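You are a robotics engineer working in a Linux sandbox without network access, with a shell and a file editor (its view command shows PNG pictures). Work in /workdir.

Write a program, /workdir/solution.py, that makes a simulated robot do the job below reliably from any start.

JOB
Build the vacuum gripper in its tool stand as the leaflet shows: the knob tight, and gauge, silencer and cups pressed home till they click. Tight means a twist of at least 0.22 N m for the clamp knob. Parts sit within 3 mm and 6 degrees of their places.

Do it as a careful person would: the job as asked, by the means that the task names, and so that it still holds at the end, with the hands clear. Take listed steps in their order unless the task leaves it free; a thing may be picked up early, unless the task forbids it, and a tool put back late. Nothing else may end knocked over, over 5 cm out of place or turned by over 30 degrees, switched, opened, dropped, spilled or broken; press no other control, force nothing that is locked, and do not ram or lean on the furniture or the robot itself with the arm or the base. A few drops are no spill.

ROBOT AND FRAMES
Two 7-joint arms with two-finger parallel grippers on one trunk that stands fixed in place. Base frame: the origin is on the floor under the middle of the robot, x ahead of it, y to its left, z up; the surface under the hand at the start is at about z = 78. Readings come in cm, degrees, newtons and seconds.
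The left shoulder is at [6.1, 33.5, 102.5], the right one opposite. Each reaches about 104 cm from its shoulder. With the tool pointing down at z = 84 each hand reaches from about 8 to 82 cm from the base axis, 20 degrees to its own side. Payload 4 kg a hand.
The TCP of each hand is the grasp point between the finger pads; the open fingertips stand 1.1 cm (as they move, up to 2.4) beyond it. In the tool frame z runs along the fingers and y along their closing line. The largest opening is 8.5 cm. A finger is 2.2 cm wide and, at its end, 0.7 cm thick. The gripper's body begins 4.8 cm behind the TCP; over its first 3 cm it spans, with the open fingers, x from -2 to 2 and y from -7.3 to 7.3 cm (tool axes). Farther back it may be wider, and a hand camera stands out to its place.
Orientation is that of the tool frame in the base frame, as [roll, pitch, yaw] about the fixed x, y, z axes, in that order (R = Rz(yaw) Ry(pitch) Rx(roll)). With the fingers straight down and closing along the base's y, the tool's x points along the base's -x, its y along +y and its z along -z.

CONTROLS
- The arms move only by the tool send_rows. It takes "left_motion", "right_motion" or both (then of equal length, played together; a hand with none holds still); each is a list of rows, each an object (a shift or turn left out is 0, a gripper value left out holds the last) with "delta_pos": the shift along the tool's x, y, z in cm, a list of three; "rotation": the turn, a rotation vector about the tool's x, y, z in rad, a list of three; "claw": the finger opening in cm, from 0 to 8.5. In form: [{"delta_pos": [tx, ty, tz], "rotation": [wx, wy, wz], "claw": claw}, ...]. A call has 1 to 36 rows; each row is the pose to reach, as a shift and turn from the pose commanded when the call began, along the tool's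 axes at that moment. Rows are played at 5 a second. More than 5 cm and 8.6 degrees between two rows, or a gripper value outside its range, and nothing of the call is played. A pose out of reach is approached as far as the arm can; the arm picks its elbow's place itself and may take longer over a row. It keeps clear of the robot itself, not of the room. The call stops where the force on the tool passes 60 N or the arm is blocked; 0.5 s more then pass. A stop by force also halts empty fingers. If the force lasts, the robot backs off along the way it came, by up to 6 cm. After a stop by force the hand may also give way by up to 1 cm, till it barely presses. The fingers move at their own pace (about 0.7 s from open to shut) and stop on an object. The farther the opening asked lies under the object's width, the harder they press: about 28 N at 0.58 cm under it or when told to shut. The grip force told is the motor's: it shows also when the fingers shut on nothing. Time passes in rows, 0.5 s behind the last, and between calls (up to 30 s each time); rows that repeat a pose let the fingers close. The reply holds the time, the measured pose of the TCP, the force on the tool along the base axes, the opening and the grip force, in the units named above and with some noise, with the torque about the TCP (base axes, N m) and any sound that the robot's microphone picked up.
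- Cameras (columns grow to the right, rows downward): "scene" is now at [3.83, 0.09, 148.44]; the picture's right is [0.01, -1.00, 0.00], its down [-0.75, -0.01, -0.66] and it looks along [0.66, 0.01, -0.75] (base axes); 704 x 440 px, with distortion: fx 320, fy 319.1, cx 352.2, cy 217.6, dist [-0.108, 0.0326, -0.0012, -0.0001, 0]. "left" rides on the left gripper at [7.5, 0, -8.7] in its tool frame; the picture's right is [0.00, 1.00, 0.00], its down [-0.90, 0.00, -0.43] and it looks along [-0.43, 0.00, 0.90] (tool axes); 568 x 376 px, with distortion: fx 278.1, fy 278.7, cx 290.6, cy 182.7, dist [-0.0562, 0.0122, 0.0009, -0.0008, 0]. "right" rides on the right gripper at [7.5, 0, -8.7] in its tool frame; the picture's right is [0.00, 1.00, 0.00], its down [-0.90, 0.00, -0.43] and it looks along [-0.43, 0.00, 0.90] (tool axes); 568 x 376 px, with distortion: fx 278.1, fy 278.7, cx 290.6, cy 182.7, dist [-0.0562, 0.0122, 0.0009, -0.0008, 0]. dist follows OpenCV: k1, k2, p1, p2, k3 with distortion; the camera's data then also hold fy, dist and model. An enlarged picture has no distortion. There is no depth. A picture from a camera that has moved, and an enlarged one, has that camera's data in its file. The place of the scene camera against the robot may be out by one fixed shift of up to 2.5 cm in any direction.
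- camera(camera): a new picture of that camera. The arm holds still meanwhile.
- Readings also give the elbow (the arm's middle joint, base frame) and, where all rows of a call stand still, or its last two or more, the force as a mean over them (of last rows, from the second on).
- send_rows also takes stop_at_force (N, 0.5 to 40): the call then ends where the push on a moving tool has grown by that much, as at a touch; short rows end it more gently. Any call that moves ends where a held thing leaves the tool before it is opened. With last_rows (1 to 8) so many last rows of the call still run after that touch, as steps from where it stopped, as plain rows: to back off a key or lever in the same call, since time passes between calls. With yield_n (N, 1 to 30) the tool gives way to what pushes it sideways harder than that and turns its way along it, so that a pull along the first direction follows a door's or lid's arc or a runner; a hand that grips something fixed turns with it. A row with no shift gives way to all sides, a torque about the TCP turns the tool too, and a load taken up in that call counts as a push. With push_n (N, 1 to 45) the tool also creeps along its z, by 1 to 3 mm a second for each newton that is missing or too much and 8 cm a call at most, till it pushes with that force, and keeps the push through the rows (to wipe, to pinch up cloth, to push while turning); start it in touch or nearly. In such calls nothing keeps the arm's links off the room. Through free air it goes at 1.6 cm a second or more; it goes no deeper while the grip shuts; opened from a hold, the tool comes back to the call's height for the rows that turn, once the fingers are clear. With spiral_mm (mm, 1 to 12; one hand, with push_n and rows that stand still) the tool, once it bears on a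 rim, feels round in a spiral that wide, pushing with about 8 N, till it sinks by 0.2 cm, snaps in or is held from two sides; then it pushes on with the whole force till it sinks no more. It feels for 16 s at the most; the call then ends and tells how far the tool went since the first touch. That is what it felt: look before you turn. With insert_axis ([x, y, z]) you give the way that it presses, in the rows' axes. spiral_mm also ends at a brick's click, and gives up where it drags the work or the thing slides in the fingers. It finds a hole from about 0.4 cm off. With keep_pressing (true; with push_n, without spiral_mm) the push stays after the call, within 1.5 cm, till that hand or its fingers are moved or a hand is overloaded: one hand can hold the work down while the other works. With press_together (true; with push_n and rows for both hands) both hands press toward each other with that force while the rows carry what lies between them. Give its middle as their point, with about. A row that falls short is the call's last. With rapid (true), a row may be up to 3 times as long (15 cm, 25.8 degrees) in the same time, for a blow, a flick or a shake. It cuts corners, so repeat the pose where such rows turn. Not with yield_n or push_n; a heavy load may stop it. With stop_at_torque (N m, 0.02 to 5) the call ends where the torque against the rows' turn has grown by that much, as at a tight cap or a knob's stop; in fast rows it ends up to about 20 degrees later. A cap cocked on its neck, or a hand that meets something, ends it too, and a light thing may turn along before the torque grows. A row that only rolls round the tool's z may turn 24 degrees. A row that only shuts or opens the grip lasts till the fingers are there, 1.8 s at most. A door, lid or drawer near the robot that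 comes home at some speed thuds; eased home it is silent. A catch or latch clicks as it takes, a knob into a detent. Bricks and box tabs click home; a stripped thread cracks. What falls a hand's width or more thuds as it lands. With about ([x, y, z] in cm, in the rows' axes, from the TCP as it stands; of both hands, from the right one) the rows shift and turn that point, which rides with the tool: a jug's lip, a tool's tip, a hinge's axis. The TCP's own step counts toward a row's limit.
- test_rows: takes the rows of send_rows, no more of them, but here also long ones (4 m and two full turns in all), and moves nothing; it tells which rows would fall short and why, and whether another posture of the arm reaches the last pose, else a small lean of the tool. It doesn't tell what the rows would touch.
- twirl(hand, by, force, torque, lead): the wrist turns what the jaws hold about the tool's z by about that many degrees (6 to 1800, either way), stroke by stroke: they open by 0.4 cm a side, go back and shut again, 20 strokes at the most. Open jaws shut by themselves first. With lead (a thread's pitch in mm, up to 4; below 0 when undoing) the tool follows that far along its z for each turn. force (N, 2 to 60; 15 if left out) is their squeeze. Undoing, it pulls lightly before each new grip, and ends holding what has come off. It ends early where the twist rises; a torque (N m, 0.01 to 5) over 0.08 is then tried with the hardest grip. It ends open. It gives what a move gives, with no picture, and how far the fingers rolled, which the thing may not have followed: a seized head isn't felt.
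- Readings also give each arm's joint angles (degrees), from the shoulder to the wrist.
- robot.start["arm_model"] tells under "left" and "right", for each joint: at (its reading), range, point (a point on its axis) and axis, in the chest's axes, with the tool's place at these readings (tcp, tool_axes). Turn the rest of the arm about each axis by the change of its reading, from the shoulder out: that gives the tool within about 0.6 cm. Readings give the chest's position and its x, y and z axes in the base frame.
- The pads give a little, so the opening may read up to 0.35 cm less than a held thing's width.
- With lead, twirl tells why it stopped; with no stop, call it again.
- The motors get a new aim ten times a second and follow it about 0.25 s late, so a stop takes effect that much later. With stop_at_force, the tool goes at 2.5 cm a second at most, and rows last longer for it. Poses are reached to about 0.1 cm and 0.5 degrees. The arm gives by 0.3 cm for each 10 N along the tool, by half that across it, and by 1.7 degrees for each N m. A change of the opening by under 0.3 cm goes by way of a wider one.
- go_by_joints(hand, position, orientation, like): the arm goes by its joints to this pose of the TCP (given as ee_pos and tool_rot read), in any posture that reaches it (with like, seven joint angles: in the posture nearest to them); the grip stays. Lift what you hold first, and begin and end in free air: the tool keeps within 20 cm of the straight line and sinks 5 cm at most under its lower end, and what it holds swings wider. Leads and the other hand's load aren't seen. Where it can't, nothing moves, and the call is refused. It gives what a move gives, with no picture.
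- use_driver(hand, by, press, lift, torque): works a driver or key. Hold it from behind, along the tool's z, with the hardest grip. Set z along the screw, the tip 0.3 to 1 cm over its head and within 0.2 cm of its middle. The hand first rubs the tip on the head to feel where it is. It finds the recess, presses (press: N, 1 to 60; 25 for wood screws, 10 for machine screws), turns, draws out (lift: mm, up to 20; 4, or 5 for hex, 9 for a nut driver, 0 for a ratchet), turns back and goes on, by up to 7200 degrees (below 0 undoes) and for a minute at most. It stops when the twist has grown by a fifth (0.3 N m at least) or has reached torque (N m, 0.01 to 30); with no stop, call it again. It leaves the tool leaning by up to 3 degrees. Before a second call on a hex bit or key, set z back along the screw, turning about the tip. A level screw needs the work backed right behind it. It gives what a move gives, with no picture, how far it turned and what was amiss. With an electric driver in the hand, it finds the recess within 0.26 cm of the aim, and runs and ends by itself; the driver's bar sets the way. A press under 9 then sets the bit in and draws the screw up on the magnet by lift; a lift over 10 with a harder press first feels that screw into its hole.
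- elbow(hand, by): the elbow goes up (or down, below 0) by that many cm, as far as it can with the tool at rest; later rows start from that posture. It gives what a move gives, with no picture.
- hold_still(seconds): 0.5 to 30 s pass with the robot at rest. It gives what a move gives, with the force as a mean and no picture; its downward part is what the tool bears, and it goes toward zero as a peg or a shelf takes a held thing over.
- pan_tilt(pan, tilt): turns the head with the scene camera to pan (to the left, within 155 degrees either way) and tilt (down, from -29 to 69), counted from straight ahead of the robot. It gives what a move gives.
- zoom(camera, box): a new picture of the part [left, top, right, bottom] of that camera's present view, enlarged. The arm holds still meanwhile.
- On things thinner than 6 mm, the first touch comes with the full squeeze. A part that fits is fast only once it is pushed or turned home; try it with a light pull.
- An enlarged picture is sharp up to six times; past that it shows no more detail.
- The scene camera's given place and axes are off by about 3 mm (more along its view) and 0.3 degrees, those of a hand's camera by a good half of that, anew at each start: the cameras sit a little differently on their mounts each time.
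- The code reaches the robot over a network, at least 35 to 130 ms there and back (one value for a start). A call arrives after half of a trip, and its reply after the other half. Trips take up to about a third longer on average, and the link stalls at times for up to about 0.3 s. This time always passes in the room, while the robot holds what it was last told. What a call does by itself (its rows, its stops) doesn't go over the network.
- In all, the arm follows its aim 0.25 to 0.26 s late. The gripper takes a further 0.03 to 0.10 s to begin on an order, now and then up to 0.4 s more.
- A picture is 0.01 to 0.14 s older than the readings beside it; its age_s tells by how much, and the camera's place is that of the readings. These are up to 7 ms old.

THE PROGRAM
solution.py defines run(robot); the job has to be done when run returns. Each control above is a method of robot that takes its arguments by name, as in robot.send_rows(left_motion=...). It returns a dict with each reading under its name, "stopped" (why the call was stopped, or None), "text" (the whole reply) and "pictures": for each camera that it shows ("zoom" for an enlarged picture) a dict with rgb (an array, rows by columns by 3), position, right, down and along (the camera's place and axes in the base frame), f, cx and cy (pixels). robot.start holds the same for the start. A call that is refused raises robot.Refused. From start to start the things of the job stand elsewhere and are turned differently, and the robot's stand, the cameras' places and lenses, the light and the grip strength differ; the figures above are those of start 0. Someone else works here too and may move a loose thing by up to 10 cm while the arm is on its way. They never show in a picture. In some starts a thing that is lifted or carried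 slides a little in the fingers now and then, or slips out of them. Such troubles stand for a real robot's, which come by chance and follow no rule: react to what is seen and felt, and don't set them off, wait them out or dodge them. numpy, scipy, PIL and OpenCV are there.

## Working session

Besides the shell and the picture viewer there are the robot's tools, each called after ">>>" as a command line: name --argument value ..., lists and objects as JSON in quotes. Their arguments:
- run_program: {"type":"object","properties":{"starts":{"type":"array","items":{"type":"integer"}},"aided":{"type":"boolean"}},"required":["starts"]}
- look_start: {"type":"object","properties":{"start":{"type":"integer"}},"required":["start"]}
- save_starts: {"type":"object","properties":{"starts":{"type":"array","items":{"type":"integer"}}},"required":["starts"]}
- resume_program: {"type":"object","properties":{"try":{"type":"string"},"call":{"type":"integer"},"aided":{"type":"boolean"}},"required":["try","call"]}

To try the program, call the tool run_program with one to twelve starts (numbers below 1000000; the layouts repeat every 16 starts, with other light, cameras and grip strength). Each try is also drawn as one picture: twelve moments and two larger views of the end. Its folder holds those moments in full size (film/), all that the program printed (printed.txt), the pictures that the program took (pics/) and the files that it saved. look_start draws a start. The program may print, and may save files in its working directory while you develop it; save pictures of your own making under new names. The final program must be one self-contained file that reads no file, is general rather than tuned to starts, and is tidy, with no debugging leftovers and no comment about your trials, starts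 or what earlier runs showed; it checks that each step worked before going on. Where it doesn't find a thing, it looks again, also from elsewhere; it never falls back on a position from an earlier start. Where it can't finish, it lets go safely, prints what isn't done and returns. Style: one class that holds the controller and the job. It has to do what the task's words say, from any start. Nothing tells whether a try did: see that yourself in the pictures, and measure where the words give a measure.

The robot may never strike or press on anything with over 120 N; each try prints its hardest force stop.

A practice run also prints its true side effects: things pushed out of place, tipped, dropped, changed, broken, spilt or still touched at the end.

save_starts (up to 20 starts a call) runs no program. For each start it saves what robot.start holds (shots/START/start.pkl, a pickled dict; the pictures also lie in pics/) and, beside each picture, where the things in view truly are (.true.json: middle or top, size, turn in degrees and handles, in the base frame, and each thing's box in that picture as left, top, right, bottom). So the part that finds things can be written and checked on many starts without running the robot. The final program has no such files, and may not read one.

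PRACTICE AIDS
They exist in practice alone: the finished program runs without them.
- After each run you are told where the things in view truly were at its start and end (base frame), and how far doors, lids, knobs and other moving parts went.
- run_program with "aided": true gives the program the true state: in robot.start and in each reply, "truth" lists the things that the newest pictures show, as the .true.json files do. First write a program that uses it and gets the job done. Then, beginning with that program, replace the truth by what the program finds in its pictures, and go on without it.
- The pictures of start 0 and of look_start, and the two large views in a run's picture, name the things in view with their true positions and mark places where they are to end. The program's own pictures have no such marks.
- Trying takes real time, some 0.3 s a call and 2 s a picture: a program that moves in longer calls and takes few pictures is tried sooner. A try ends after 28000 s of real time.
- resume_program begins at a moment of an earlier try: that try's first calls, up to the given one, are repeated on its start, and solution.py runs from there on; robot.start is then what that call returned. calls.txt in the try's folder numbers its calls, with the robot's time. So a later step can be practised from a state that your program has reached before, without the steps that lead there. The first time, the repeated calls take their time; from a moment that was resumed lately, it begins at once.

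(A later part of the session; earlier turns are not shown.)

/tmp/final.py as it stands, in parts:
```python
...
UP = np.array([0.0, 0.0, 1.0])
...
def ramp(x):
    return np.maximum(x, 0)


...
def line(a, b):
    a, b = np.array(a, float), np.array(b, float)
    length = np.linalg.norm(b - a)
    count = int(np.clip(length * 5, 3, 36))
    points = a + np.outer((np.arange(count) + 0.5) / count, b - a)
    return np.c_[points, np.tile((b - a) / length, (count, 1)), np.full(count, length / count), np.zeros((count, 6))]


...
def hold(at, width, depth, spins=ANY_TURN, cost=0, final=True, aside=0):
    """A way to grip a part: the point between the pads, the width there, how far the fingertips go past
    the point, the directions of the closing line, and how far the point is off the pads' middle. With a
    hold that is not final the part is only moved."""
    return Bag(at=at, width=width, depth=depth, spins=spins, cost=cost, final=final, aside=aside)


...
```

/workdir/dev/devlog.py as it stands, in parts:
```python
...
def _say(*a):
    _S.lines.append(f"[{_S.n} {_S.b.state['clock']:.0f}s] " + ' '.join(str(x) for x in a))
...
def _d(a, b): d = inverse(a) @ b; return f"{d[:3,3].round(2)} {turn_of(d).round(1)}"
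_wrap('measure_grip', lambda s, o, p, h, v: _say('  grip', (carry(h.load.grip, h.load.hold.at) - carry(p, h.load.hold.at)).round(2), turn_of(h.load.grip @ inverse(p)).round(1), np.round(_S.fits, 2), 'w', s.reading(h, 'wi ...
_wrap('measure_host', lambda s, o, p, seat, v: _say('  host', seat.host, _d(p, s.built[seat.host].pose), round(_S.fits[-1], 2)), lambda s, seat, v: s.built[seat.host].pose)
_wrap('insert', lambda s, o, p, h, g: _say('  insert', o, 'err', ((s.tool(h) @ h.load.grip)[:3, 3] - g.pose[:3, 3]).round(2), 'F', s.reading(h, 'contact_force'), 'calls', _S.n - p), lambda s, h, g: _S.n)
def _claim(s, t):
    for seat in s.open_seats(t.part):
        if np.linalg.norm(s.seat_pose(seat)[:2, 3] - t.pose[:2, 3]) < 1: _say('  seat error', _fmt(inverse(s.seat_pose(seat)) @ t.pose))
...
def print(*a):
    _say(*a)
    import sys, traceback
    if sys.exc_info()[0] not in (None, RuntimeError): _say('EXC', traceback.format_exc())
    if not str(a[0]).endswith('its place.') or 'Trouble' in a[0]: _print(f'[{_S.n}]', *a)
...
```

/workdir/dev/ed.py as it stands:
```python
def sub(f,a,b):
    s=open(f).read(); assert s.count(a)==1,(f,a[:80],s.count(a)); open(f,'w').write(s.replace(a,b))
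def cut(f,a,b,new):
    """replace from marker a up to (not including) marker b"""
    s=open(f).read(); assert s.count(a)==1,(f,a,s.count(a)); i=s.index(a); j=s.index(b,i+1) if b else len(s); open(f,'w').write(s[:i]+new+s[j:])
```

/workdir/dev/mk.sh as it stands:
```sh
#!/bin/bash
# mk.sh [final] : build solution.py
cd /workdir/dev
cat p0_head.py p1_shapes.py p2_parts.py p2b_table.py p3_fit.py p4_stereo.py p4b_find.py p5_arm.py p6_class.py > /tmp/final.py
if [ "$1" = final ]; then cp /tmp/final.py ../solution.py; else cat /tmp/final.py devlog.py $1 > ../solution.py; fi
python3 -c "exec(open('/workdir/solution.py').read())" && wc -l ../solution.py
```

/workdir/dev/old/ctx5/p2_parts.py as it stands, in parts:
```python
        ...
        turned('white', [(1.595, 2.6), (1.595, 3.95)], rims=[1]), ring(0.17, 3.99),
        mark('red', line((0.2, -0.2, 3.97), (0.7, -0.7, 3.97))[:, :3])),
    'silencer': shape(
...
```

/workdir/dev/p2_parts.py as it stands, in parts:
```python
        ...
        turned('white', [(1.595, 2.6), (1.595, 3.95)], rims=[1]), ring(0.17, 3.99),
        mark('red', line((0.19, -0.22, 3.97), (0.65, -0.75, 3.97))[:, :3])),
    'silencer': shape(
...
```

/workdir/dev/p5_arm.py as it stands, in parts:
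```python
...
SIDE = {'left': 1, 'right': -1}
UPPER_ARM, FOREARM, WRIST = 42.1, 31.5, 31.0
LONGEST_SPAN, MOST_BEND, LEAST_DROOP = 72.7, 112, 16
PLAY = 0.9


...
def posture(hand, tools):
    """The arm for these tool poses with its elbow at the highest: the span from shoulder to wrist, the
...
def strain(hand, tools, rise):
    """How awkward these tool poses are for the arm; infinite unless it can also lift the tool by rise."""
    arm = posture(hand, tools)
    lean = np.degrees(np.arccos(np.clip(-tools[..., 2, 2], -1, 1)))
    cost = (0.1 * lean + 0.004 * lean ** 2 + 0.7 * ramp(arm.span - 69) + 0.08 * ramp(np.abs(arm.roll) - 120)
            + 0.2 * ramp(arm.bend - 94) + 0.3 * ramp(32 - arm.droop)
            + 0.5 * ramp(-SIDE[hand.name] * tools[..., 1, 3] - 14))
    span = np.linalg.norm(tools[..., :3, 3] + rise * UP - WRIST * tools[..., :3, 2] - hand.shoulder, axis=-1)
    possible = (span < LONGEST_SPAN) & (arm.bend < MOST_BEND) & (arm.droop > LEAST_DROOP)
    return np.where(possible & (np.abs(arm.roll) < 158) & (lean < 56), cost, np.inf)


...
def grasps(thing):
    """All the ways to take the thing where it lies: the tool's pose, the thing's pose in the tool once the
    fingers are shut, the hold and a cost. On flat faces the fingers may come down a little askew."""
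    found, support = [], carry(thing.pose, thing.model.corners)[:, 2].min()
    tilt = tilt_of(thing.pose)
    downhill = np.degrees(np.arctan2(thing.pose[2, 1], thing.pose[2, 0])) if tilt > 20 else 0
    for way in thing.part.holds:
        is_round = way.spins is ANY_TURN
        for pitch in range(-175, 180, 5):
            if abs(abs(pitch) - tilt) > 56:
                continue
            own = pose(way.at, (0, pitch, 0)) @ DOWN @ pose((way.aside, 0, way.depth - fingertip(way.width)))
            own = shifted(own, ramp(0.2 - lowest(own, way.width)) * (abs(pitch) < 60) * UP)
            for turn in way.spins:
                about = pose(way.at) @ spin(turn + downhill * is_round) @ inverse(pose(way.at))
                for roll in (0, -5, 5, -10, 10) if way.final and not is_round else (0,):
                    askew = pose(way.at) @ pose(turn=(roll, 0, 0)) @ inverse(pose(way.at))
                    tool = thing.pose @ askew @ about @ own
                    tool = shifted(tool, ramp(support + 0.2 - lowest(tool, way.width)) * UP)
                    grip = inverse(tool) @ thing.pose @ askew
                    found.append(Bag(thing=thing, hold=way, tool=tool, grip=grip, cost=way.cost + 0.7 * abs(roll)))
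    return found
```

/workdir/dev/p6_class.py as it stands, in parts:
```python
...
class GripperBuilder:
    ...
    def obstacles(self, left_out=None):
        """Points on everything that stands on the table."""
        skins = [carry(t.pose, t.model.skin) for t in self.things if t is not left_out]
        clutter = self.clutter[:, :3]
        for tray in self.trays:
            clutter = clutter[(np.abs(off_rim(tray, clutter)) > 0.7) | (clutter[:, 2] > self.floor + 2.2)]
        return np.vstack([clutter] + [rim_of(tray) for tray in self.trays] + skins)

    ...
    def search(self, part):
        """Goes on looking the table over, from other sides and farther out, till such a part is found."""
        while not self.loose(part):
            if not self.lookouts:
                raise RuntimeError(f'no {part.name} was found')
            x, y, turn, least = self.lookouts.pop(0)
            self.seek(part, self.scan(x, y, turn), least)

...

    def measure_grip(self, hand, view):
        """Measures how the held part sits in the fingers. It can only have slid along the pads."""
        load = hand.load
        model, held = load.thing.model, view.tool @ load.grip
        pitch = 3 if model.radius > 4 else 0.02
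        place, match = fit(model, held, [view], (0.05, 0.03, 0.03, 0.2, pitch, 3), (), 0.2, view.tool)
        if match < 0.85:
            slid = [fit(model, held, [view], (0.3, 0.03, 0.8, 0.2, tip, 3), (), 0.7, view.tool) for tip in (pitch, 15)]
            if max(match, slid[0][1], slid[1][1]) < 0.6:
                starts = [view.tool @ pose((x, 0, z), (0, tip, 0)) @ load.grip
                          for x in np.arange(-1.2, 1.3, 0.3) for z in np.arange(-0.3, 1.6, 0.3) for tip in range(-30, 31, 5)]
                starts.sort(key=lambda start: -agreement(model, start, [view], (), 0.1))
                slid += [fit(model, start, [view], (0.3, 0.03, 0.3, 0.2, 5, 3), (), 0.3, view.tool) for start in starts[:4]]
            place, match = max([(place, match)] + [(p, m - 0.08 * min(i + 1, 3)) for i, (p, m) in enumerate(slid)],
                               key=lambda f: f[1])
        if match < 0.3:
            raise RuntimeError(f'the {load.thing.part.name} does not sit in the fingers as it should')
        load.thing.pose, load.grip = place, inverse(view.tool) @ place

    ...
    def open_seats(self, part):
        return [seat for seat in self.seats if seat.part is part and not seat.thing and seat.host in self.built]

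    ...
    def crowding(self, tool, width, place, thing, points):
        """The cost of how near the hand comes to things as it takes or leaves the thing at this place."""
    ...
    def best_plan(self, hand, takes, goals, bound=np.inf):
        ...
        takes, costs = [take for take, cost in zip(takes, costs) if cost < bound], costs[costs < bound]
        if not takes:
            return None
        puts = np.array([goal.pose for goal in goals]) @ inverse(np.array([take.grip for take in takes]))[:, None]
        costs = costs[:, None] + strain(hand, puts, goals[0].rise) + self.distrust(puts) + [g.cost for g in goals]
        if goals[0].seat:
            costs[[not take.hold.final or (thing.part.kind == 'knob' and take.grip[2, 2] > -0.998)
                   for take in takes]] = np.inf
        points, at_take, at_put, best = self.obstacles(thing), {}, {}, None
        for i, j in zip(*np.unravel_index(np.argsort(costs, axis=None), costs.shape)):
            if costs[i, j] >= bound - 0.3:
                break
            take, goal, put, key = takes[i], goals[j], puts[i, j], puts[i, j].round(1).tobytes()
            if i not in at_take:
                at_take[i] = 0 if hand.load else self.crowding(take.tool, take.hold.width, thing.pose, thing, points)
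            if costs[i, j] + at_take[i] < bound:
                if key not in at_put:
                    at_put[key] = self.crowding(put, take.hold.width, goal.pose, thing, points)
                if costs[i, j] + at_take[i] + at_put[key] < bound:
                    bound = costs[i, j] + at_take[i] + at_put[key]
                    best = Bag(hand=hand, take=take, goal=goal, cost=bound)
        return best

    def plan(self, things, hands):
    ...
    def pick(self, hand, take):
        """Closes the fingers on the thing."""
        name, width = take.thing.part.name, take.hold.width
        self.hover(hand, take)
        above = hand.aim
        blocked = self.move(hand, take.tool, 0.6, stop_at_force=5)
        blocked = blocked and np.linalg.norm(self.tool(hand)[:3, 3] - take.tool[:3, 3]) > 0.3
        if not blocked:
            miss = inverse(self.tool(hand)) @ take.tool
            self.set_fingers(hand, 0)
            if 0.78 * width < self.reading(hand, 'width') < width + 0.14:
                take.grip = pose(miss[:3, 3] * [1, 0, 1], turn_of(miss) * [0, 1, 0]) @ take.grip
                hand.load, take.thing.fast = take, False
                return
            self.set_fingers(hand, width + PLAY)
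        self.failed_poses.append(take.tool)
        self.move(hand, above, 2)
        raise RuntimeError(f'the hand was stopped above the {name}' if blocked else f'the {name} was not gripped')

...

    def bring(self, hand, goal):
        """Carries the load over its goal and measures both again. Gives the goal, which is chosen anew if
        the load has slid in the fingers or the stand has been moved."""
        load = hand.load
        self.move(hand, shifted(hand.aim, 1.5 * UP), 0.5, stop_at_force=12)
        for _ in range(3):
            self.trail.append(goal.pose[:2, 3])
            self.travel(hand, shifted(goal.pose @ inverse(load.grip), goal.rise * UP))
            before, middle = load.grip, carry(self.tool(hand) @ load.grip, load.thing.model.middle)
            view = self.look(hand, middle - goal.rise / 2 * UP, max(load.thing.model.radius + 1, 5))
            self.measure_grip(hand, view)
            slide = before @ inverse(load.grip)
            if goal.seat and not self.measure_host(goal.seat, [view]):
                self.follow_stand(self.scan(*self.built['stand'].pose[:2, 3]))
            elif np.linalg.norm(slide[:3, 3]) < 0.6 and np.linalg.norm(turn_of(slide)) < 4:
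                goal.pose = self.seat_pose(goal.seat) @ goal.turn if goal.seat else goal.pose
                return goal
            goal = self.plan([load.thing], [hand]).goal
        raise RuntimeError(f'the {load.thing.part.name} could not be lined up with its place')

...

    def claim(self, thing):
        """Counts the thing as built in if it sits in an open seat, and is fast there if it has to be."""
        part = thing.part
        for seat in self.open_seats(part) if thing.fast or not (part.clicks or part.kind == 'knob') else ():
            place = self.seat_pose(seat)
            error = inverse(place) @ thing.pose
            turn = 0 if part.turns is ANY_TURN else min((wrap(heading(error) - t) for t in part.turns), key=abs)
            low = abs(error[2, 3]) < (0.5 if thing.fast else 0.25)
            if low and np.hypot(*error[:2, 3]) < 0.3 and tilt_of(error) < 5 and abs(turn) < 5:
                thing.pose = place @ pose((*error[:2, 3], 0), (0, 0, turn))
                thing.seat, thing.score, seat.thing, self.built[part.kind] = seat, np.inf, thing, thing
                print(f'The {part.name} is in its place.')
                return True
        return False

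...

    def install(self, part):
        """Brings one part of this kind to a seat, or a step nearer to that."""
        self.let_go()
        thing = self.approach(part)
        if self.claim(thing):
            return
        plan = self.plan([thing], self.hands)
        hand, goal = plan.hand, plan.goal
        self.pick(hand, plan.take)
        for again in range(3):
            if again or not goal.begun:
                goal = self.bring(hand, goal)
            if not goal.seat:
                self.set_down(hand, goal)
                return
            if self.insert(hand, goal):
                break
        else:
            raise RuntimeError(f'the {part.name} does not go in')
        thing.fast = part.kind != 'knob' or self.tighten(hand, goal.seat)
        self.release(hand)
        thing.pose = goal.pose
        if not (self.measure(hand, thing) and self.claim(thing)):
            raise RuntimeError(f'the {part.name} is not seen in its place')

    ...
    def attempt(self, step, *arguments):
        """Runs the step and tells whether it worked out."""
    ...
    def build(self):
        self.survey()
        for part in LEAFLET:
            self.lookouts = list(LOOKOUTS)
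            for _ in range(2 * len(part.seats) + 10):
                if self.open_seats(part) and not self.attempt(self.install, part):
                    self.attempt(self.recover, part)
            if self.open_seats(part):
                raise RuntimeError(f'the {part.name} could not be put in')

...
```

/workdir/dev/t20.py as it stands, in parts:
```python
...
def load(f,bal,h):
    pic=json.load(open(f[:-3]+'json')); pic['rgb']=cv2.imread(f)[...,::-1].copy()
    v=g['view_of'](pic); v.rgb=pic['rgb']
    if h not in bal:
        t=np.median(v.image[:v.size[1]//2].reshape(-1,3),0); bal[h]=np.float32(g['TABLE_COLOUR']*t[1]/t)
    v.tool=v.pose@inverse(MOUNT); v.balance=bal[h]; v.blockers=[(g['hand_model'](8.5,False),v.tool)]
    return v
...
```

```bash
cd /workdir/dev; cat p4b_find.py; cat t27.py
```

```text
# Ranges of hue, saturation and brightness, for a picture in which the table looks like TABLE_COLOUR.
TABLE_COLOUR = np.array([1.17, 1.0, 0.8])
TINTS = {'dark': ((-60, 0, 0), (300, 0.24, 135)), 'blue': ((190, 0.3, 40), (235, 1, 400)),
         'orange': ((11, 0.45, 90), (28, 1, 400)), 'red': ((-15, 0.3, 60), (12, 1, 400)),
         'green': ((118, 0.25, 40), (170, 1, 400)), 'brass': ((27, 0.43, 50), (58, 1, 400)),
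         'white': ((-60, 0, 120), (300, 0.2, 400)), 'steel': ((-60, 0, 90), (300, 0.2, 400))}
DULL = ('dark', 'white', 'steel')
GRID, LEVELS = 1 / 7, np.arange(0.5, 4.6, 0.5)
SHIFTS = corners(np.arange(-7, 8) / 4, np.arange(-7, 8) / 4, (0,))


def tint(view, colour):
    """1 where the view has this colour, else 0."""
    if colour not in view.tints:
        hsv = cv2.cvtColor(view.image * view.balance, cv2.COLOR_RGB2HSV)
        hsv[..., 0] = (hsv[..., 0] + 60) % 360 - 60
        view.tints[colour] = (cv2.inRange(hsv, *np.array(TINTS[colour], float)) > 0).astype(np.float32)
    return view.tints[colour]


def colour_share(model, place, views, coats, blockers=(), behind=0, shifts=(0, 0, 0)):
    """The share of the visible spots of these coats of the model that have their colour in the views, also
    for several shifts of it at once. Blockers count up to so far behind the spots."""
    hits = [np.zeros((len(np.atleast_2d(shifts)), 1))]
    for view in views:
        for colour, spots in coats:
            points = carry(place, spots[~hidden(model, carry(inverse(place), view.pose[:3, 3]), spots)])
            points = points[in_sight(view, points + behind * unit(points - view.pose[:3, 3]), blockers)]
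            if len(points):
                hits.append(sample(tint(view, colour), project(view, points + np.reshape(shifts, (-1, 1, 3)))))
    return np.hstack(hits).mean(1).squeeze()[()]


def edges_near(view, pixels):
    """For each of eight directions, how clear an edge that runs so is to be seen within so many pixels."""
    if pixels not in view.tints:
        (dx, dy), layers = view.slopes, []
        for a in np.arange(8, dtype=np.float32) * np.float32(np.pi / 8):
            along, across = [np.linalg.norm(dx * np.cos(b) + dy * np.sin(b), axis=2) for b in (a, a + np.pi / 2)]
            clear = ramp(across - 1.5 * along - view.grain)
            layers.append(cv2.dilate(clear / (clear + 4), cv2.getStructuringElement(cv2.MORPH_ELLIPSE, [2 * pixels + 1] * 2)))
        view.tints[pixels] = np.array(layers)
    return view.tints[pixels]


def promising(model, places, shifts, views, blockers=()):
    """These poses, each moved by the best of the shifts, in the order of how well the views' edges and
    colours bear them out."""
    found = []
    for place in places:
        seen, total = np.zeros(len(shifts)), 1.0
        for view in views:
            edges = visible_edges(model, place, view, blockers)
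            points = carry(place, edges[:, :3])
            along = project(view, carry(place, edges[:, :3] + 0.01 * edges[:, 3:6])) - project(view, points)
            layer = np.rint(np.arctan2(along[:, 1], along[:, 0]) * 8 / np.pi).astype(int) % 8
            x, y = np.rint(project(view, points + shifts[:, None])).astype(int).clip(0, view.size - 1).T
            blur = round(0.12 * view.f / np.linalg.norm(places[0][:3, 3] - view.pose[:3, 3]))
            seen, total = seen + edges[:, 6] @ edges_near(view, blur)[layer[:, None], y, x], total + edges[:, 6].sum()
        merit = seen / total + 0.6 * colour_share(model, place, views, model.coats, blockers, 0, shifts)
        found.append((merit.max(), shifted(place, shifts[merit.argmax()])))
    return [place for _, place in sorted(found, key=lambda f: -f[0])]


def turned_about(model, place, yaws, tips=(0,)):
    """The pose turned about the model's middle, by these angles about the upright and up or down."""
    middle, level = pose(carry(place, model.skin.mean(0))), unit(np.cross(UP, place[:3, 2]))
    return [middle @ spin(yaw) @ pose(turn=tip * level) @ inverse(middle) @ place for yaw in yaws for tip in tips]


def spill(part, place, views):
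    """The share of a bright part's colour, in and around its outline, that lies outside of the outline."""
    if part.colour in DULL:
        return 0.0
    steps, outside, total = np.linspace(-1, 1, 31) * (part.model.radius + 1.2), 0.0, 1.0
    for view in views:
        points = carry(place, part.model.middle) + corners(steps, steps, (0,)) @ view.pose[:3, :3].T
        eye, local = carry(inverse(place), view.pose[:3, 3]), carry(inverse(place), points)
        coloured = sample(tint(view, part.colour), project(view, points)[None])[0]
        outside += coloured[~hidden(part.model, eye, 2 * local - eye, 0.2)].sum()
        total += coloured.sum()
    return outside / total


def from_above(chart, view, image, z):
    """The view's image of the plane at height z, drawn on the chart's grid."""
    pixels = np.array([[0, 0], [1, 0], [1, 0.5], [0, 0.5]]) * view.size
    cells = (on_level(view, pixels, z)[:, :2] - chart.origin) / GRID
    return cv2.warpPerspective(image, cv2.getPerspectiveTransform(*np.float32([pixels, cells])), chart.size)


def in_core(station, points):
    """Which points lie where the scan sees best."""
    return np.linalg.norm(points[..., :2] - station.at, axis=-1) < 14


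def chart_of(station, floor, rise=0):
    """A map of the table, or of a plane so far above it, around the raised points of a scan. For each of
    several heights it holds how the edges run that the views show there, as cosine and sine of the doubled angle."""
    near = (np.abs(station.points[:, :2] - station.at).max(1) < 22) & (station.points[:, 2] < floor + 7)
    points, views = np.vstack([station.points[near, :2], station.at]), station.views
    origin = points.min(0) - 16
    size = tuple(((points.max(0) + 16 - origin) / GRID).astype(int))
    chart = Bag(origin=origin, size=size, views=views, floor=floor + rise, trays=[] if rise else station.trays, lines=[])
    empty = np.ones(size[::-1], np.uint8)
    empty[tuple(((points - origin) / GRID).astype(int).T[::-1])] = 0
    chart.away = cv2.distanceTransform(empty, cv2.DIST_L2, 3) * GRID
    for z in chart.floor + LEVELS:
        total, count = 0, 0.3
        for view in views:
            image, free = from_above(chart, view, view.image, z), from_above(chart, view, view.free, z) > 0.99
            dx, dy = cv2.Scharr(image, -1, 1, 0) / 32, cv2.Scharr(image, -1, 0, 1) / 32
            xx, yy, xy = [cv2.transform(p, np.ones((1, 3))) for p in (dx * dx, dy * dy, dx * dy)]
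            total += np.dstack([xx - yy, 2 * xy]) * (free / (xx + yy + (4 + view.grain) ** 2))[..., None]
            count += free.astype(np.float32)[..., None]
        chart.lines.append(cv2.GaussianBlur(total / count, (0, 0), 0.7))
    chart.lines = np.array(chart.lines).reshape(-1, 2)
    return chart


def resting(model, turn):
    """The model's pose when, turned like this, it lies on the plane z = 0 with its middle over the origin."""
    place = pose(turn=turn)
    return shifted(place, -np.r_[carry(place, model.middle)[:2], carry(place, model.corners)[:, 2].min()])


def spread(items, count, weights=None):
    """So many of the items, evenly picked."""
    sums = np.cumsum(np.ones(len(items)) if weights is None else weights)
    return items[np.searchsorted(sums, (np.arange(count) + 0.5) * sums[-1] / count)]


def proposals(chart, part, rest, yaws):
    """Where on the chart the part might lie in this resting pose, as (merit, pose), the best first."""
    model, (width, height) = part.model, chart.size
    eye = carry(inverse(rest), 100 * UP)
    edges = edges_from(model, eye)
    along = edges[:, 3:6] @ rest[:3, :3].T
    along = spread(np.c_[carry(rest, edges[:, :3]), along], 90, edges[:, 6] * np.hypot(*along[:, :2].T))
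    level = np.abs(along[:, 2:3] + 0.2 - LEVELS).argmin(1) * width * height
    spots = np.vstack([points for colour, points in model.coats if colour == part.colour])
    spots = spread(carry(rest, spots[~hidden(model, eye, spots)]), 20)
    z = chart.floor + 0.2 + spots[:, 2].mean()
    colour = sum(from_above(chart, v, tint(v, part.colour) * v.free, z) for v in chart.views)
    colour /= sum(from_above(chart, v, v.free, z) for v in chart.views) + 0.1
    gate = (cv2.GaussianBlur(colour, (0, 0), 0.8 / GRID) > 0.15) & (chart.away < 0.3 * model.radius + 1.2)
    if len(yaws) > 1:
        gate[1::2] = gate[:, 1::2] = False
    cells, merits, turns = np.flatnonzero(gate), np.zeros(width * height), np.zeros(width * height)
    for yaw in yaws:
        turn = spin(yaw)
        steps = [np.rint(carry(turn, p)[:, :2] / GRID).astype(int) @ [1, width] for p in (along[:, :3], spots)]
        share = colour.ravel()[cells[:, None] + steps[1]].mean(1)
        kept, share = cells[share > 0.25], share[share > 0.25]
        doubled = 2 * (np.arctan2(along[:, 4], along[:, 3]) + np.radians(yaw))
        wanted = -np.c_[np.cos(doubled), np.sin(doubled)].astype(np.float32) / len(doubled)
        merit = np.tensordot(chart.lines[kept[:, None] + steps[0] + level], wanted) * np.minimum(0.4 + share, 1)
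        better = merit > merits[kept]
        merits[kept[better]], turns[kept[better]] = merit[better], yaw
    peaks = np.flatnonzero((merits > 0.2) & (merits == cv2.dilate(merits.reshape(height, -1), np.ones((13, 13))).ravel()))
    places = np.c_[chart.origin + GRID * np.c_[peaks % width, peaks // width], np.full(len(peaks), chart.floor)]
    for tray in chart.trays:
        places[off_rim(tray, places) < 0, 2] += TRAY_FLOOR
    return [(merits[peaks[i]], pose(places[i], (0, 0, turns[peaks[i]])) @ rest) for i in np.argsort(-merits[peaks])]


def thing_of(part, place, score):
    """A part on the map. fast: it was felt to go home; moves: how often it was set down again."""
    return Bag(part=part, model=part.model, pose=place, score=score, seat=None, fast=False, moves=0)


def rests_near(model, turns, hint):
    """The poses in which the part can rest, in these ways, where the rough pose has it."""
    foot = (*carry(hint, model.middle)[:2], carry(hint, model.corners)[:, 2].min())
    yaws = heading(hint) + np.r_[-3:4:3, 177:184:3] if model.radius > 5 else range(0, 360, 15)
    return [pose(foot, (0, 0, yaw)) @ resting(model, turn)
            for turn in turns for yaw in (yaws if max(turn) % 180 or model.radius > 5 else [0])]


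def sightings(chart, part, least, also_lying=False):
    """Where the chart's views show this kind of part with at least this score. The chart tells little about
    how a part lies on its side, so that is sought in the views themselves."""
    def sighting(place, score):
        score -= ramp(0.5 - colour_share(model, place, views, model.coats))
        return thing_of(part, place, score - min(ramp(spill(part, place, views) - 0.1), 0.4) * (score > least))

    def lying_sighting(start):
        place, match = fit(model, start, views, (0.3, 0.3, 0.1, 4, 4, 10), reach=0.2, axes=np.eye(4))
        bright = [coat for coat in model.coats if coat[0] not in DULL]
        return sighting(place, 1.6 * match + (0.5 * colour_share(model, place, views, bright) - 0.15 if bright else 0))

    model, views, found, hints = part.model, chart.views, [], []
    lying = [turn for turn in part.rests if max(turn) % 180]
    for turn in part.rests if also_lying else [turn for turn in part.rests if turn not in lying]:
        yaws = range(0, 360, 4) if model.radius > 5 else range(0, 360, 12) if turn in lying else [0]
        for merit, place in proposals(chart, part, resting(model, turn), yaws)[:len(part.seats) + 2]:
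            hints.append((merit, place))
            if turn not in lying:
                place, match = fit(model, place, views, (0.5, 0.5, 0.2, 1, 1, 3), axes=np.eye(4))
                found.append(sighting(place, merit + match))
    tried = [carry(thing.pose, model.middle) for thing in found if thing.score > 1.35]
    for _, hint in sorted(hints, key=lambda hint: -hint[0]) if also_lying and lying else ():
        middle = carry(hint, model.middle)
        if len(tried) < 8 and all(np.linalg.norm((at - middle)[:2]) > 1.5 for at in tried):
            tried.append(middle)
            starts = promising(model, rests_near(model, lying, hint), SHIFTS, views)[:3]
            found.append(max(map(lying_sighting, starts), key=lambda thing: thing.score))
    return [thing for thing in found if thing.score > least]


def locate(part, place, views, blockers):
    """Measures a part's pose in close views, from a rough one; gives the pose and the agreement."""
    def refined(start):
        fits = [fit(model, start, views, free, blockers, 0.4)]
        if tilt_of(start) < 20:
            fits.append(fit(model, upright(start, start[2, 3]), views, level, blockers, 0.5))
            fits.append(fit(model, fits[1][0], views, free, blockers, 0.25))
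        found, match = max(fits, key=lambda f: f[1] + 0.05 * (tilt_of(f[0]) < 0.3))
        if part.facings:
            slack = level if tilt_of(found) < 0.3 else free
            return fit(model, max((found @ spin(a) for a in part.facings), key=facing), views, slack, blockers, 0.15)
        return found, match

    def facing(candidate):
        return (agreement(model, candidate, views, blockers, 0.06 if model.marks else 0.03)
                + colour_share(model, candidate, views, model.marks, blockers))

    model, level, free = part.model, (1, 1, 0.5, 0.01, 0.01, 8), (1, 1, 0.5, 8, 8, 8)
    first = refined(place)
    if first[1] > 0.75:
        return first
    lying = tilt_of(place) > 20
    near = turned_about(model, place, (0, -6, 6) if lying or model.radius > 5 else (0,), (0, -12, 12) if lying else (0,))
    groups = [shifted(start, dz * UP) for start in near for dz in (0, -0.4, 0.4)], rests_near(model, part.rests, place)
    starts = [start for group in groups for start in promising(model, group, SHIFTS, views, blockers)[:3]]
    others = [(found, match) for found, match in map(refined, starts) if match > first[1] + 0.1
              and np.linalg.norm((carry(found, model.skin) - carry(place, model.skin)).mean(0)) < 2.2]
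    return max(others + [first], key=lambda f: f[1])


"""offline planner on cached surveys: whole sequence"""
import os; os.environ['OMP_NUM_THREADS']='1'
from lv import *
import time
g=final(); globals().update(g)
np.set_printoptions(suppress=True,precision=1)
PARTS={p.kind:p for p in (STAND,)+LEAFLET}
def builder(run):
    d=pickle.load(open(f'cache/{run}.pkl','rb')); st=pickle.load(open('../runs/'+run+'/log.pkl','rb'))[0]
    b=GripperBuilder(Bag(start=st)); b.roughness=lambda p:0; b.floor=d['floor']; b.clutter=d['clutter']; b.trays=trays_among(b.clutter[:,:3],b.floor)
    b.things=[thing_of(PARTS[k],p,s) for k,p,s in d['things'] if s>0.95]
    for t in b.things:
        if t.part is STAND: b.built['stand']=t; t.seat=True
        elif tilt_of(t.pose)<3: t.pose=upright(t.pose,b.floor+0.4*any(off_rim(y,t.pose[None,:3,3])[0]<0 for y in b.trays))
    for h in b.hands: h.parked=True
    return b
def step(b,p,things=None):
    o=b.plan(things or b.loose(p),b.hands)
    for h in b.hands: h.parked=h is not o.hand
    th=o.take.thing; lean=lambda T: round(angle(T[:3,2],-UP))
    th.pose=o.goal.pose
    if o.goal.seat: th.fast=True; th.pose=b.seat_pose(o.goal.seat); th.seat=o.goal.seat; o.goal.seat.thing=th; b.built[p.kind]=th
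    else: th.moves+=1
    return f"{p.kind[:3]}{o.hand.name[0].upper()}{o.cost:.0f}/{lean(o.take.tool)}"+('' if o.goal.seat else '*')+(f'h{[h is o.take.hold for h in p.holds].index(True)}' if o.take.hold.cost>3.5 else '')
def one(run):
    b=builder(run); out=[]; t0=time.time(); worst=0
    for p in LEAFLET:
        while b.open_seats(p):
            t=time.time()
            try: out.append(step(b,p))
            except Exception as e: out.append('FAIL '+p.kind); return run,out
            worst=max(worst,time.time()-t)
    return run,out+[f'{time.time()-t0:.0f}s {worst:.1f}']
if __name__=='__main__':
    from multiprocessing import Pool
    with Pool(2) as p:
        for n,o in p.imap(one,[f[6:-4] for f in sorted(glob.glob('cache/*.pkl'))]): print(int(n[9:])%16,*o,flush=True)
```

```bash
cd /workdir/dev; grep -v "plan \|  grip\|heard\|survey" ../runs/023_start158/dev.txt | cut -c1-130 | sed -n 1,52p; python3 -c "
import json;d=json.load(open('/workdir/shots/14/pics/000_scene.true.json'));print(d.keys());print([t for t in d['things']][:2]); print({k:v for k,v in d.items() if k!='things'})"; ls ../runs/023_start158
```

```text
[10 12s] elbow {'hand': 'right', 'by': 25} ->  {}
[16 29s] elbow {'hand': 'left', 'by': 25} ->  {}
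[29 45s] elbow {'hand': 'left', 'by': 25} ->  {}
[51 86s] calib True [59.   10.88 77.97] y45.3 t0.0 [(array([ 7.62, -0.1 , -8.93]), array([-0.13,  0.04,  0.05])), (array([ 7.47,  
[69 121s] elbow {'hand': 'left', 'by': 25} ->  {}
[94 184s] elbow {'hand': 'right', 'by': 25} ->  {}
[102 200s] elbow {'hand': 'right', 'by': 25} ->  {}
[109 220s]   locate flange [47.41 29.31 78.37] y22.3 t0.0 moved [-0.14  0.05  0.31] m0.87 c0.88
[118 238s]   host stand [ 0.08 -0.02  0.  ] [-0.  -0.   0.4] 0.88
[120 241s]   insert True err [ 0.   -0.01  0.01] F [-0.2 -0.3  0. ] calls 2
[125 246s]   locate flange [59.06 10.89 78.74] y-134.7 t0.0 moved [-0.01 -0.03 -0.03] m0.98 c0.83
[125 246s]   host stand [-0.06 -0.01  0.  ] [ 0.   0.  -0.1] 0.94
[125 246s]   seat error [ 0.03 -0.01 -0.03] y179.7 t0.0
[125 246s] The tool flange is in its place.
[126 246s] elbow {'hand': 'left', 'by': 25} ->  {}
[131 255s]   locate block [46.82 44.87 78.37] y-82.8 t0.0 moved [-0.17 -0.07  0.19] m0.95 c0.62
[140 274s]   host flange [ 0. -0.  0.] [ 0.  0. -0.] 0.0
[142 280s]   insert True err [0.05 0.   0.06] F [-0.5  0.6 -1.2] calls 2
[147 285s]   locate block [59.1  10.91 80.24] y45.3 t0.3 moved [0.05 0.02 0.07] m0.92 c0.69
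[147 285s]   host flange [ 0.01 -0.    0.  ] [ 0.  0. -0.] 0.92
[147 285s]   seat error [ 0.04 -0.02  0.07] y-0.0 t0.3
[147 285s] The ejector block is in its place.
[148 285s] elbow {'hand': 'left', 'by': 25} ->  {}
[153 293s]   locate black [71.9  19.16 77.99] y92.5 t0.0 moved [-0.07  0.03  0.16] m0.88 c0.89
[161 306s]   host block [-0.02 -0.02  0.  ] [ 0.   0.  -0.2] 0.95
[163 311s]   insert True err [-0.01  0.02 -0.02] F [-0.1  0.6  0.2] calls 2
[168 316s]   locate black [59.09 10.87 82.61] y89.7 t0.0 moved [-0.02 -0.01  0.05] m0.74 c0.76
[168 316s]   host block [0.02 0.01 0.  ] [0.  0.  0.2] 0.92
[168 316s]   seat error [-0.04  0.02  0.05] y-0.5 t0.0
[168 316s] The black cross arm is in its place.
[173 326s]   locate orange [60.3  38.91 78.33] y97.9 t0.0 moved [-0.04  0.01  0.09] m0.85 c0.78
[181 340s]   host black [ 0.02 -0.01  0.  ] [0.  0.  0.2] 0.73
[184 344s] send_rows {'push_n': 9} ->  {}
[185 347s]   insert True err [ 0.09 -0.11  0.06] F [-3.3  1.2 12.2] calls 4
[190 352s]   locate orange [59.06 10.89 82.61] y177.3 t0.0 moved [-0.04  0.01  0.04] m0.90 c0.80
[190 352s]   host black [ 0.   -0.03  0.  ] [ 0.   0.  -0.6] 0.7
[190 352s]   seat error [ 0.07 -0.    0.04] y-1.9 t0.0
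[190 352s] The orange cross arm is in its place.
[195 360s]   locate knob [50.28 -4.15 78.52] y-0.4 t0.0 moved [0.01 0.02 0.22] m0.90 c0.98
[204 378s]   host flange [-0.01  0.02  0.  ] [0. 0. 0.] 0.76
[206 381s]   insert True err [-0.02  0.05  0.9 ] F [ 0.1 -0.3  0.9] calls 2
[207 381s] twirl {'hand': 'left', 'by': 800, 'force': 15, 'torque': 0.34, 'lead': 1.25} ->  {'fingers rolled': 800.0, 'strokes': 5
[209 434s] twirl {'hand': 'left', 'by': 800, 'force': 15, 'torque': 0.34, 'lead': 1.25} ->  {'fingers rolled': 760.0, 'strokes': 5
[211 495s] twirl {'hand': 'left', 'by': 800, 'force': 15, 'torque': 0.34, 'lead': 1.25} -> the twist at the wrist rose to the torq
[216 567s]   locate knob [59.   10.88 84.07] y-179.7 t0.0 moved [-0.04 -0.02  0.11] m0.87 c0.92
[216 567s]   host flange [-0.03  0.05  0.  ] [ 0.  0. -0.] 0.76
[216 567s]   seat error [-0.02 -0.04  0.11] y135.0 t0.0
[216 567s] The clamp knob is in its place.
[223 580s]   locate gauge [ 53.11 -18.6   78.41] y5.0 t0.0 moved [0.07 0.13 0.29] m0.98 c0.97
[231 596s]   host block [-0.08  0.02  0.  ] [0.  0.  0.7] 0.9
[233 599s]   insert True err [0.   0.03 0.12] F [0.4 0.  0.2] calls 2
[238 604s]   locate gauge [55.15  6.84 81.67] y46.0 t0.0 moved [-0.  -0.   0.1] m0.96 c0.93
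dict_keys(['time_s', 'things'])
[{'name': 'tool stand', 'centre': [59.0, 10.9, 78.8], 'size': [17.0, 11.0, 1.6], 'yaw': 46.0, 'tilt': 0, 'foot_top_z': [78.0, 79.6], 'box': [332, 178, 402, 241]}, {'name': 'tool flange', 'centre': [47.4, 29.3, 81.8], 'size': [5.6, 5.6, 6.8], 'yaw': -157.0, 'tilt': 0, 'foot_top_z': [78.4, 85.2], 'box': [274, 213, 296, 238]}]
{'time_s': 0.0}
calls.txt
dev.txt
film
film.png
log.pkl
pics
printed.txt
solution.py
```

```bash
cd /workdir/dev; cat > t34.py <<'E'
"""yaw of block/black/orange relative to the stand over a run, from the host log"""
import re,sys,glob
for d in sorted(sum([glob.glob(f'/workdir/runs/{a}_*') for a in sys.argv[1:]],[])):
    L=open(d+'/dev.txt').read().splitlines(); yaw={}; out=[]; last=None
    for l in L:
        m=re.search(r'calib True \[.*?\] y(\S+)',l)
        if m: yaw['stand']=float(m[1])
        m=re.search(r'locate (\w+) \[.*?\] y(\S+)',l)
        if m: last=(m[1],float(m[2]))
        m=re.search(r'host (\w+) \[.*?\] \[(.*?)\]',l)
        if m and m[1] in yaw:
            yaw[m[1]]+=float(m[2].split()[2])
            if m[1] in('block','black','orange'): out.append(f"{m[1][:3]}{(yaw[m[1]]-yaw['stand']+22.5)%45-22.5:+.1f}")
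        if 'in its place' in l:
            k=last[0]; yaw[k]=last[1]
            out.append(f"[{k}"+(f"{(yaw[k]-yaw['stand']+22.5)%45-22.5:+.1f}" if k in('flange','block','black','orange') else '')+']')
    print(d[-3:],' '.join(out))
E
python3 t34.py 020 022 023
```

```text
128 [flange+0.4] [block+0.5] blo+0.5 blo+0.5 [black+0.7] bla+0.7 bla+0.8 [orange+1.2] [knob] blo+1.0 blo+0.9 [gauge] blo+0.9 blo+1.0 [silencer] bla+1.3 bla+0.8 [sleeve] ora+0.6 ora+1.2 [sleeve] bla+0.7 bla+1.4 [sleeve] ora+1.1 ora+1.2 [sleeve] bla+1.5 bla+1.8 [cup] ora+1.1 ora+1.2 [cup] bla+2.1 bla+2.2 [cup] ora+1.3 ora+1.4 [cup]
130 [flange+0.1] [block+0.0] blo+0.0 blo+0.0 [black+0.2] bla+0.3 bla+0.5 [orange+0.5] [knob] blo+0.6 blo+0.7 [gauge] blo+0.8 blo+1.1 [silencer] ora+1.5 ora+1.3 [sleeve] ora+1.0 ora+1.1 [sleeve] bla+1.3 bla+1.4 [sleeve] bla+1.3 bla+1.9 [sleeve] ora+0.8 ora+1.0 [cup] bla+1.6 bla+2.0 [cup] ora+1.4 ora+0.3 [cup] bla+1.3 bla+1.5 [cup]
131 [flange+0.2] [block+0.0] blo+0.0 blo+0.0 [black+0.0] bla-0.1 bla-0.1 [orange-0.1] [knob] blo+1.7 blo+1.7 [gauge] blo+1.9 blo+1.8 [silencer] ora+1.4 ora+1.2 [sleeve] bla+1.3 bla+0.5 [sleeve] bla+0.0 bla-0.5 [sleeve] ora-0.3 ora-0.5 [sleeve] ora-0.5 ora-0.4 [cup] bla-0.4 bla-0.5 [cup] bla-0.5 bla+0.4 [cup] ora-0.5 ora-0.5 [cup]
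132 [flange-0.2] [block-0.3] blo-0.2 blo-0.2 [black+0.0] bla+0.2 bla-0.1 [orange-0.9] [knob] blo+1.0 blo+1.0 [gauge] blo+0.9 blo+1.0 [silencer] ora+0.3 ora-0.2 [sleeve] bla+0.3 bla+0.6 [sleeve] bla+1.0 bla-0.2 [sleeve] ora-0.2 ora+0.2 [sleeve] bla+0.5 bla+0.9 [cup] ora+0.2 ora-0.2 [cup] ora-0.3 ora-0.2 [cup] bla+0.6 bla+1.1 [cup]
150 [flange+0.2] [block+0.0] blo-0.1 blo-0.1 [black-0.4] bla-0.4 bla-0.4 [orange-0.6] [knob] blo+0.7 blo+0.8 [gauge] blo+0.7 blo+0.3 [silencer] bla+1.0 bla+0.0 [sleeve] ora-1.0 ora-0.9 [sleeve] bla-0.1 bla-0.2 [sleeve] ora-1.0 ora-1.3 [sleeve] bla-0.4 bla-1.2 [cup] ora-1.8 ora-1.2 [cup] bla-0.7 bla-0.4 [cup] ora-0.9 ora-0.9 [cup]
151 [flange+0.1] [block+0.0] blo+0.0 blo+0.0 [black+0.1] bla+0.1 bla+0.2 [orange+0.4] [knob] blo+1.2 blo+1.3 [gauge] blo+1.1 blo+1.2 [silencer] ora+1.6 ora+1.7 [sleeve] bla+1.6 bla+0.3 [sleeve] bla+0.2 bla+0.0 [sleeve] ora+0.4 ora+0.8 [sleeve] ora+0.8 ora+0.4 [cup] bla+0.0 bla+0.3 [cup] bla+0.2 bla-0.5 [cup] ora+0.2 ora+0.8 [cup]
152 [flange-0.1] [block+0.2] blo+0.1 blo+0.1 [black+0.0] bla-0.2 bla-0.3 [orange-0.3] [knob] blo+0.4 blo+0.6 [gauge] blo+0.9 blo+0.0 [silencer] bla-0.9 bla-0.8 [sleeve] ora-0.2 ora-0.7 [sleeve] ora-1.0 ora-0.1 [sleeve] bla-0.4 bla-2.1 [sleeve] bla-2.0 bla-1.8 [cup] ora-0.7 ora-0.9 [cup] bla-2.2 bla-2.2 [cup] ora-1.3 ora-1.0 [cup]
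154 [flange+0.3] [block+0.4] blo+0.4 blo+0.4 [black+0.1] bla+0.2 bla+0.1 [orange+0.2] [knob] blo+1.6 blo+2.0 [gauge] blo+2.0 blo+2.0 [silencer] ora+1.3 ora+1.2 [sleeve] bla+1.3 bla+0.5 [sleeve] bla+0.5 bla+0.3 [sleeve] ora+0.2 ora-0.6 [sleeve] ora-0.5 ora-0.3 [cup] bla-0.4 bla-0.7 [cup] ora-1.1 ora-1.0 [cup] bla-0.7 bla-0.4 [cup]
153 [flange-0.3] [block-0.4] blo-0.4 blo-0.4 [black-0.2] bla-0.2 bla+0.0 [orange+0.0] [knob] blo-1.1 blo-1.3 [gauge] blo-1.3 blo-1.3 [silencer] bla-0.9 bla-1.2 [sleeve] ora-1.2 ora-0.2 [sleeve] bla-0.3 bla-0.1 [sleeve] ora-0.1 ora-0.7 [sleeve] ora-0.6 ora-0.2 [cup] bla-0.3 bla-0.5 [cup] bla-0.5 bla-0.7 [cup] ora-0.4 ora-0.8 [cup]
155 [flange+0.5] [block+0.5] blo+0.4 blo+0.5 [black+0.5] bla+0.7 bla+0.9 [orange+0.8] [knob] blo-0.3 blo-0.2 [gauge] blo-0.3 blo-0.2 [silencer] ora-0.2 ora-0.3 [sleeve] bla+0.2 bla+0.0 [sleeve] bla-0.1 bla-1.1 [sleeve] ora-1.1 ora-1.0 [sleeve] bla-0.7 bla-0.9 [cup] bla-0.9 bla-0.7 [cup] ora-0.9 ora-0.8 [cup] ora-1.1 ora-1.3 [cup]
157 [flange+0.1] [block+0.1] blo+0.0 blo+0.0 [black+0.1] bla+0.2 bla+0.2 bla+0.2 [orange+0.3] [knob] blo+1.1 blo+0.9 [gauge] blo+0.9 blo+0.8 [silencer] ora+0.6 ora+0.4 [sleeve] ora+0.4 ora+1.0 [sleeve] bla+1.2 bla+1.1 [sleeve] bla+0.9 bla+1.0 [sleeve] ora+0.5 ora+0.8 [cup] bla+1.3 bla-0.1 bla+0.2 bla-0.2 bla-0.3 bla-0.9 bla-1.2 [cup] bla-1.2 bla-1.7 [cup] ora-0.3 ora-0.3 [cup]
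158 [flange-0.3] [block-0.3] blo-0.5 blo-0.3 [black-0.9] bla-0.7 bla-1.3 [orange-3.3] [knob] blo+0.4 blo+0.5 [gauge] blo+0.8 blo+0.5 [silencer] bla-0.7 bla-2.0 [sleeve] ora-3.2 ora-3.0 [sleeve] ora-3.0 ora-2.9 [sleeve] bla-1.8 bla-2.1 [sleeve] ora-3.5 ora-3.6 [cup] bla-2.2 bla-2.3 [cup] ora-4.3 ora-4.6 [cup] bla-3.1 bla-3.0 [cup]
```

```bash
cd /workdir/dev; python3 - <<'E'
from ed import *
sub('p5_arm.py', '''    arm = posture(hand, tools)
    lean = np.degrees(np.arccos(np.clip(-tools[..., 2, 2], -1, 1)))
    cost = (0.1 * lean + 0.004 * lean ** 2 + 0.7 * ramp(arm.span - 69) + 0.08 * ramp(np.abs(arm.roll) - 120)
            + 0.2 * ramp(arm.bend - 94) + 0.3 * ramp(32 - arm.droop)
            + 0.5 * ramp(-SIDE[hand.name] * tools[..., 1, 3] - 14))
    span = np.linalg.norm(tools[..., :3, 3] + rise * UP - WRIST * tools[..., :3, 2] - hand.shoulder, axis=-1)
    possible = (span < LONGEST_SPAN) & (arm.bend < MOST_BEND) & (arm.droop > LEAST_DROOP)
    return np.where(possible & (np.abs(arm.roll) < 158) & (lean < 56), cost, np.inf)
''', '''    arm, wrists = posture(hand, tools), tools[..., :3, 3] - WRIST * tools[..., :3, 2]
    lean = np.degrees(np.arccos(np.clip(-tools[..., 2, 2], -1, 1)))
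    across = np.maximum(-SIDE[hand.name] * tools[..., 1, 3], -SIDE[hand.name] * wrists[..., 1])
    cost = (0.1 * lean + 0.004 * lean ** 2 + 0.7 * ramp(arm.span - 69) + 0.08 * ramp(np.abs(arm.roll) - 120)
            + 0.2 * ramp(arm.bend - 94) + 0.3 * ramp(32 - arm.droop) + 0.5 * ramp(across - 14))
    span = np.linalg.norm(wrists + rise * UP - hand.shoulder, axis=-1)
    possible = (span < LONGEST_SPAN) & (arm.bend < MOST_BEND) & (arm.droop > LEAST_DROOP) & (across < MOST_ACROSS)
    return np.where(possible & (np.abs(arm.roll) < 158) & (lean < 56), cost, np.inf)
''')
sub('p5_arm.py', '''PLAY = 0.9
''', '''MOST_ACROSS = 24  # how far a hand may go past the robot's middle while the other one is parked
PLAY = 0.9  # how much wider than a part the fingers are opened
''')
sub('p5_arm.py', '''                    found.append(Bag(thing=thing, hold=way, tool=tool, grip=grip, cost=way.cost + 0.7 * abs(roll)))
''', '''                    cost = way.cost + 0.7 * abs(roll)
                    found.append(Bag(thing=thing, hold=way, tool=tool, grip=grip, cost=cost, crowding=None))
''')
sub('p6_class.py', '''        points, at_take, at_put, best = self.obstacles(thing), {}, {}, None
''', '''        points, at_put, best = self.obstacles(thing), {}, None
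''')
sub('p6_class.py', '''            if i not in at_take:
                at_take[i] = 0 if hand.load else self.crowding(take.tool, take.hold.width, thing.pose, thing, points)
            if costs[i, j] + at_take[i] < bound:
                if key not in at_put:
                    at_put[key] = self.crowding(put, take.hold.width, goal.pose, thing, points)
                if costs[i, j] + at_take[i] + at_put[key] < bound:
                    bound = costs[i, j] + at_take[i] + at_put[key]
                    best = Bag(hand=hand, take=take, goal=goal, cost=bound)
        return best
''', '''            if take.crowding is None:
                take.crowding = self.crowding(take.tool, take.hold.width, thing.pose, thing, points)
            if costs[i, j] + take.crowding < bound:
                if key not in at_put:
                    at_put[key] = self.crowding(put, take.hold.width, goal.pose, thing, points)
                if costs[i, j] + take.crowding + at_put[key] < bound:
                    bound = costs[i, j] + take.crowding + at_put[key]
                    best = Bag(hand=hand, take=take, goal=goal, cost=bound)
        return best
''')
sub('p6_class.py', "hand.load, take.thing.fast = take, False", "hand.load, take.crowding, take.thing.fast = take, 0, False")
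sub('p2_parts.py', "line((0.19, -0.22, 3.97), (0.65, -0.75, 3.97))", "line((0.2, -0.2, 3.97), (0.7, -0.7, 3.97))")
E
./mk.sh; cat t24.py; ls cache
```

```text
1804 ../solution.py
import os; os.environ['OMP_NUM_THREADS']='1'
from lv import *
g=final()
def job(run):
    try: b=surveyed(g,run)
    except Exception as e: print(run,e); return
    pickle.dump(dict(clutter=b.clutter,floor=b.floor,things=[(t.part.kind,t.pose,t.score) for t in b.things]),open(f'cache/{run}.pkl','wb'))
from multiprocessing import Pool
with Pool(2) as P: P.map(job,sys.argv[1:],1)
018_start101.pkl
018_start105.pkl
018_start110.pkl
018_start97.pkl
019_start124.pkl
020_start128.pkl
020_start130.pkl
020_start131.pkl
020_start132.pkl
021_start134.pkl
021_start135.pkl
021_start138.pkl
```

```bash
cd /workdir/dev; python3 - <<'E'
from ed import *
f='p6_class.py'
sub(f, '''    def measure_grip(self, hand, view):
        """Measures how the held part sits in the fingers. It can only have slid along the pads."""
''', '''    def measure_grip(self, hand, view, least):
        """Measures how the held part sits in the fingers, taking it to have slid along the pads only."""
''')
sub(f, "        if match < 0.3:\n", "        if match < least:\n")
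sub(f, "    def bring(self, hand, goal):", "    def bring(self, hand, goal, least):")
sub(f, "self.measure_grip(hand, view)", "self.measure_grip(hand, view, least)")
sub(f, "goal = self.bring(hand, goal)", "goal = self.bring(hand, goal, 0.7 if again else 0.3)")
sub(f, '''    def claim(self, thing):
        """Counts the thing as built in if it sits in an open seat, and is fast there if it has to be."""
''', '''    def claim(self, thing, askew):
        """Counts the thing as built in if it sits in an open seat, turned by less than askew, and is fast
        there if it has to be."""
''')
sub(f, "and abs(turn) < 5:", "and abs(turn) < askew:")
sub(f, "    def install(self, part):", "    def install(self, part, askew):")
sub(f, "        if self.claim(thing):", "        if self.claim(thing, askew):")
sub(f, "and self.claim(thing)):", "and self.claim(thing, askew)):")
sub(f, '''            for _ in range(2 * len(part.seats) + 10):
                if self.open_seats(part) and not self.attempt(self.install, part):
''', '''            for count in range(2 * len(part.seats) + 10):
                if self.open_seats(part) and not self.attempt(self.install, part, 1.5 if count < 2 else 4.5):
''')
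sub('devlog.py', "lambda s, o, p, h, v: _say('  grip'", "lambda s, o, p, h, v, l: _say('  grip'")
sub('devlog.py', "lambda s, h, v: (setattr", "lambda s, h, v, l: (setattr")
sub('devlog.py', "def _claim(s, t):", "def _claim(s, t, a):")
E
./mk.sh; (time python3 t24.py 022_start150 022_start151 022_start152 022_start154 023_start153 023_start155 023_start157 023_start158) 2>&1 | tail -5; awk 'length>120 {print FILENAME": "FNR": "length}' p*.py
```

```text
1805 ../solution.py

real	4m47.752s
user	8m48.909s
sys	0m6.096s
p4b_find.py: 41: 126
p4b_find.py: 104: 121
p4b_find.py: 160: 122
p4b_find.py: 233: 121
p6_class.py: 180: 123
p6_class.py: 254: 124
p6_class.py: 338: 123
p6_class.py: 422: 125
p6_class.py: 424: 124
p6_class.py: 457: 121
```

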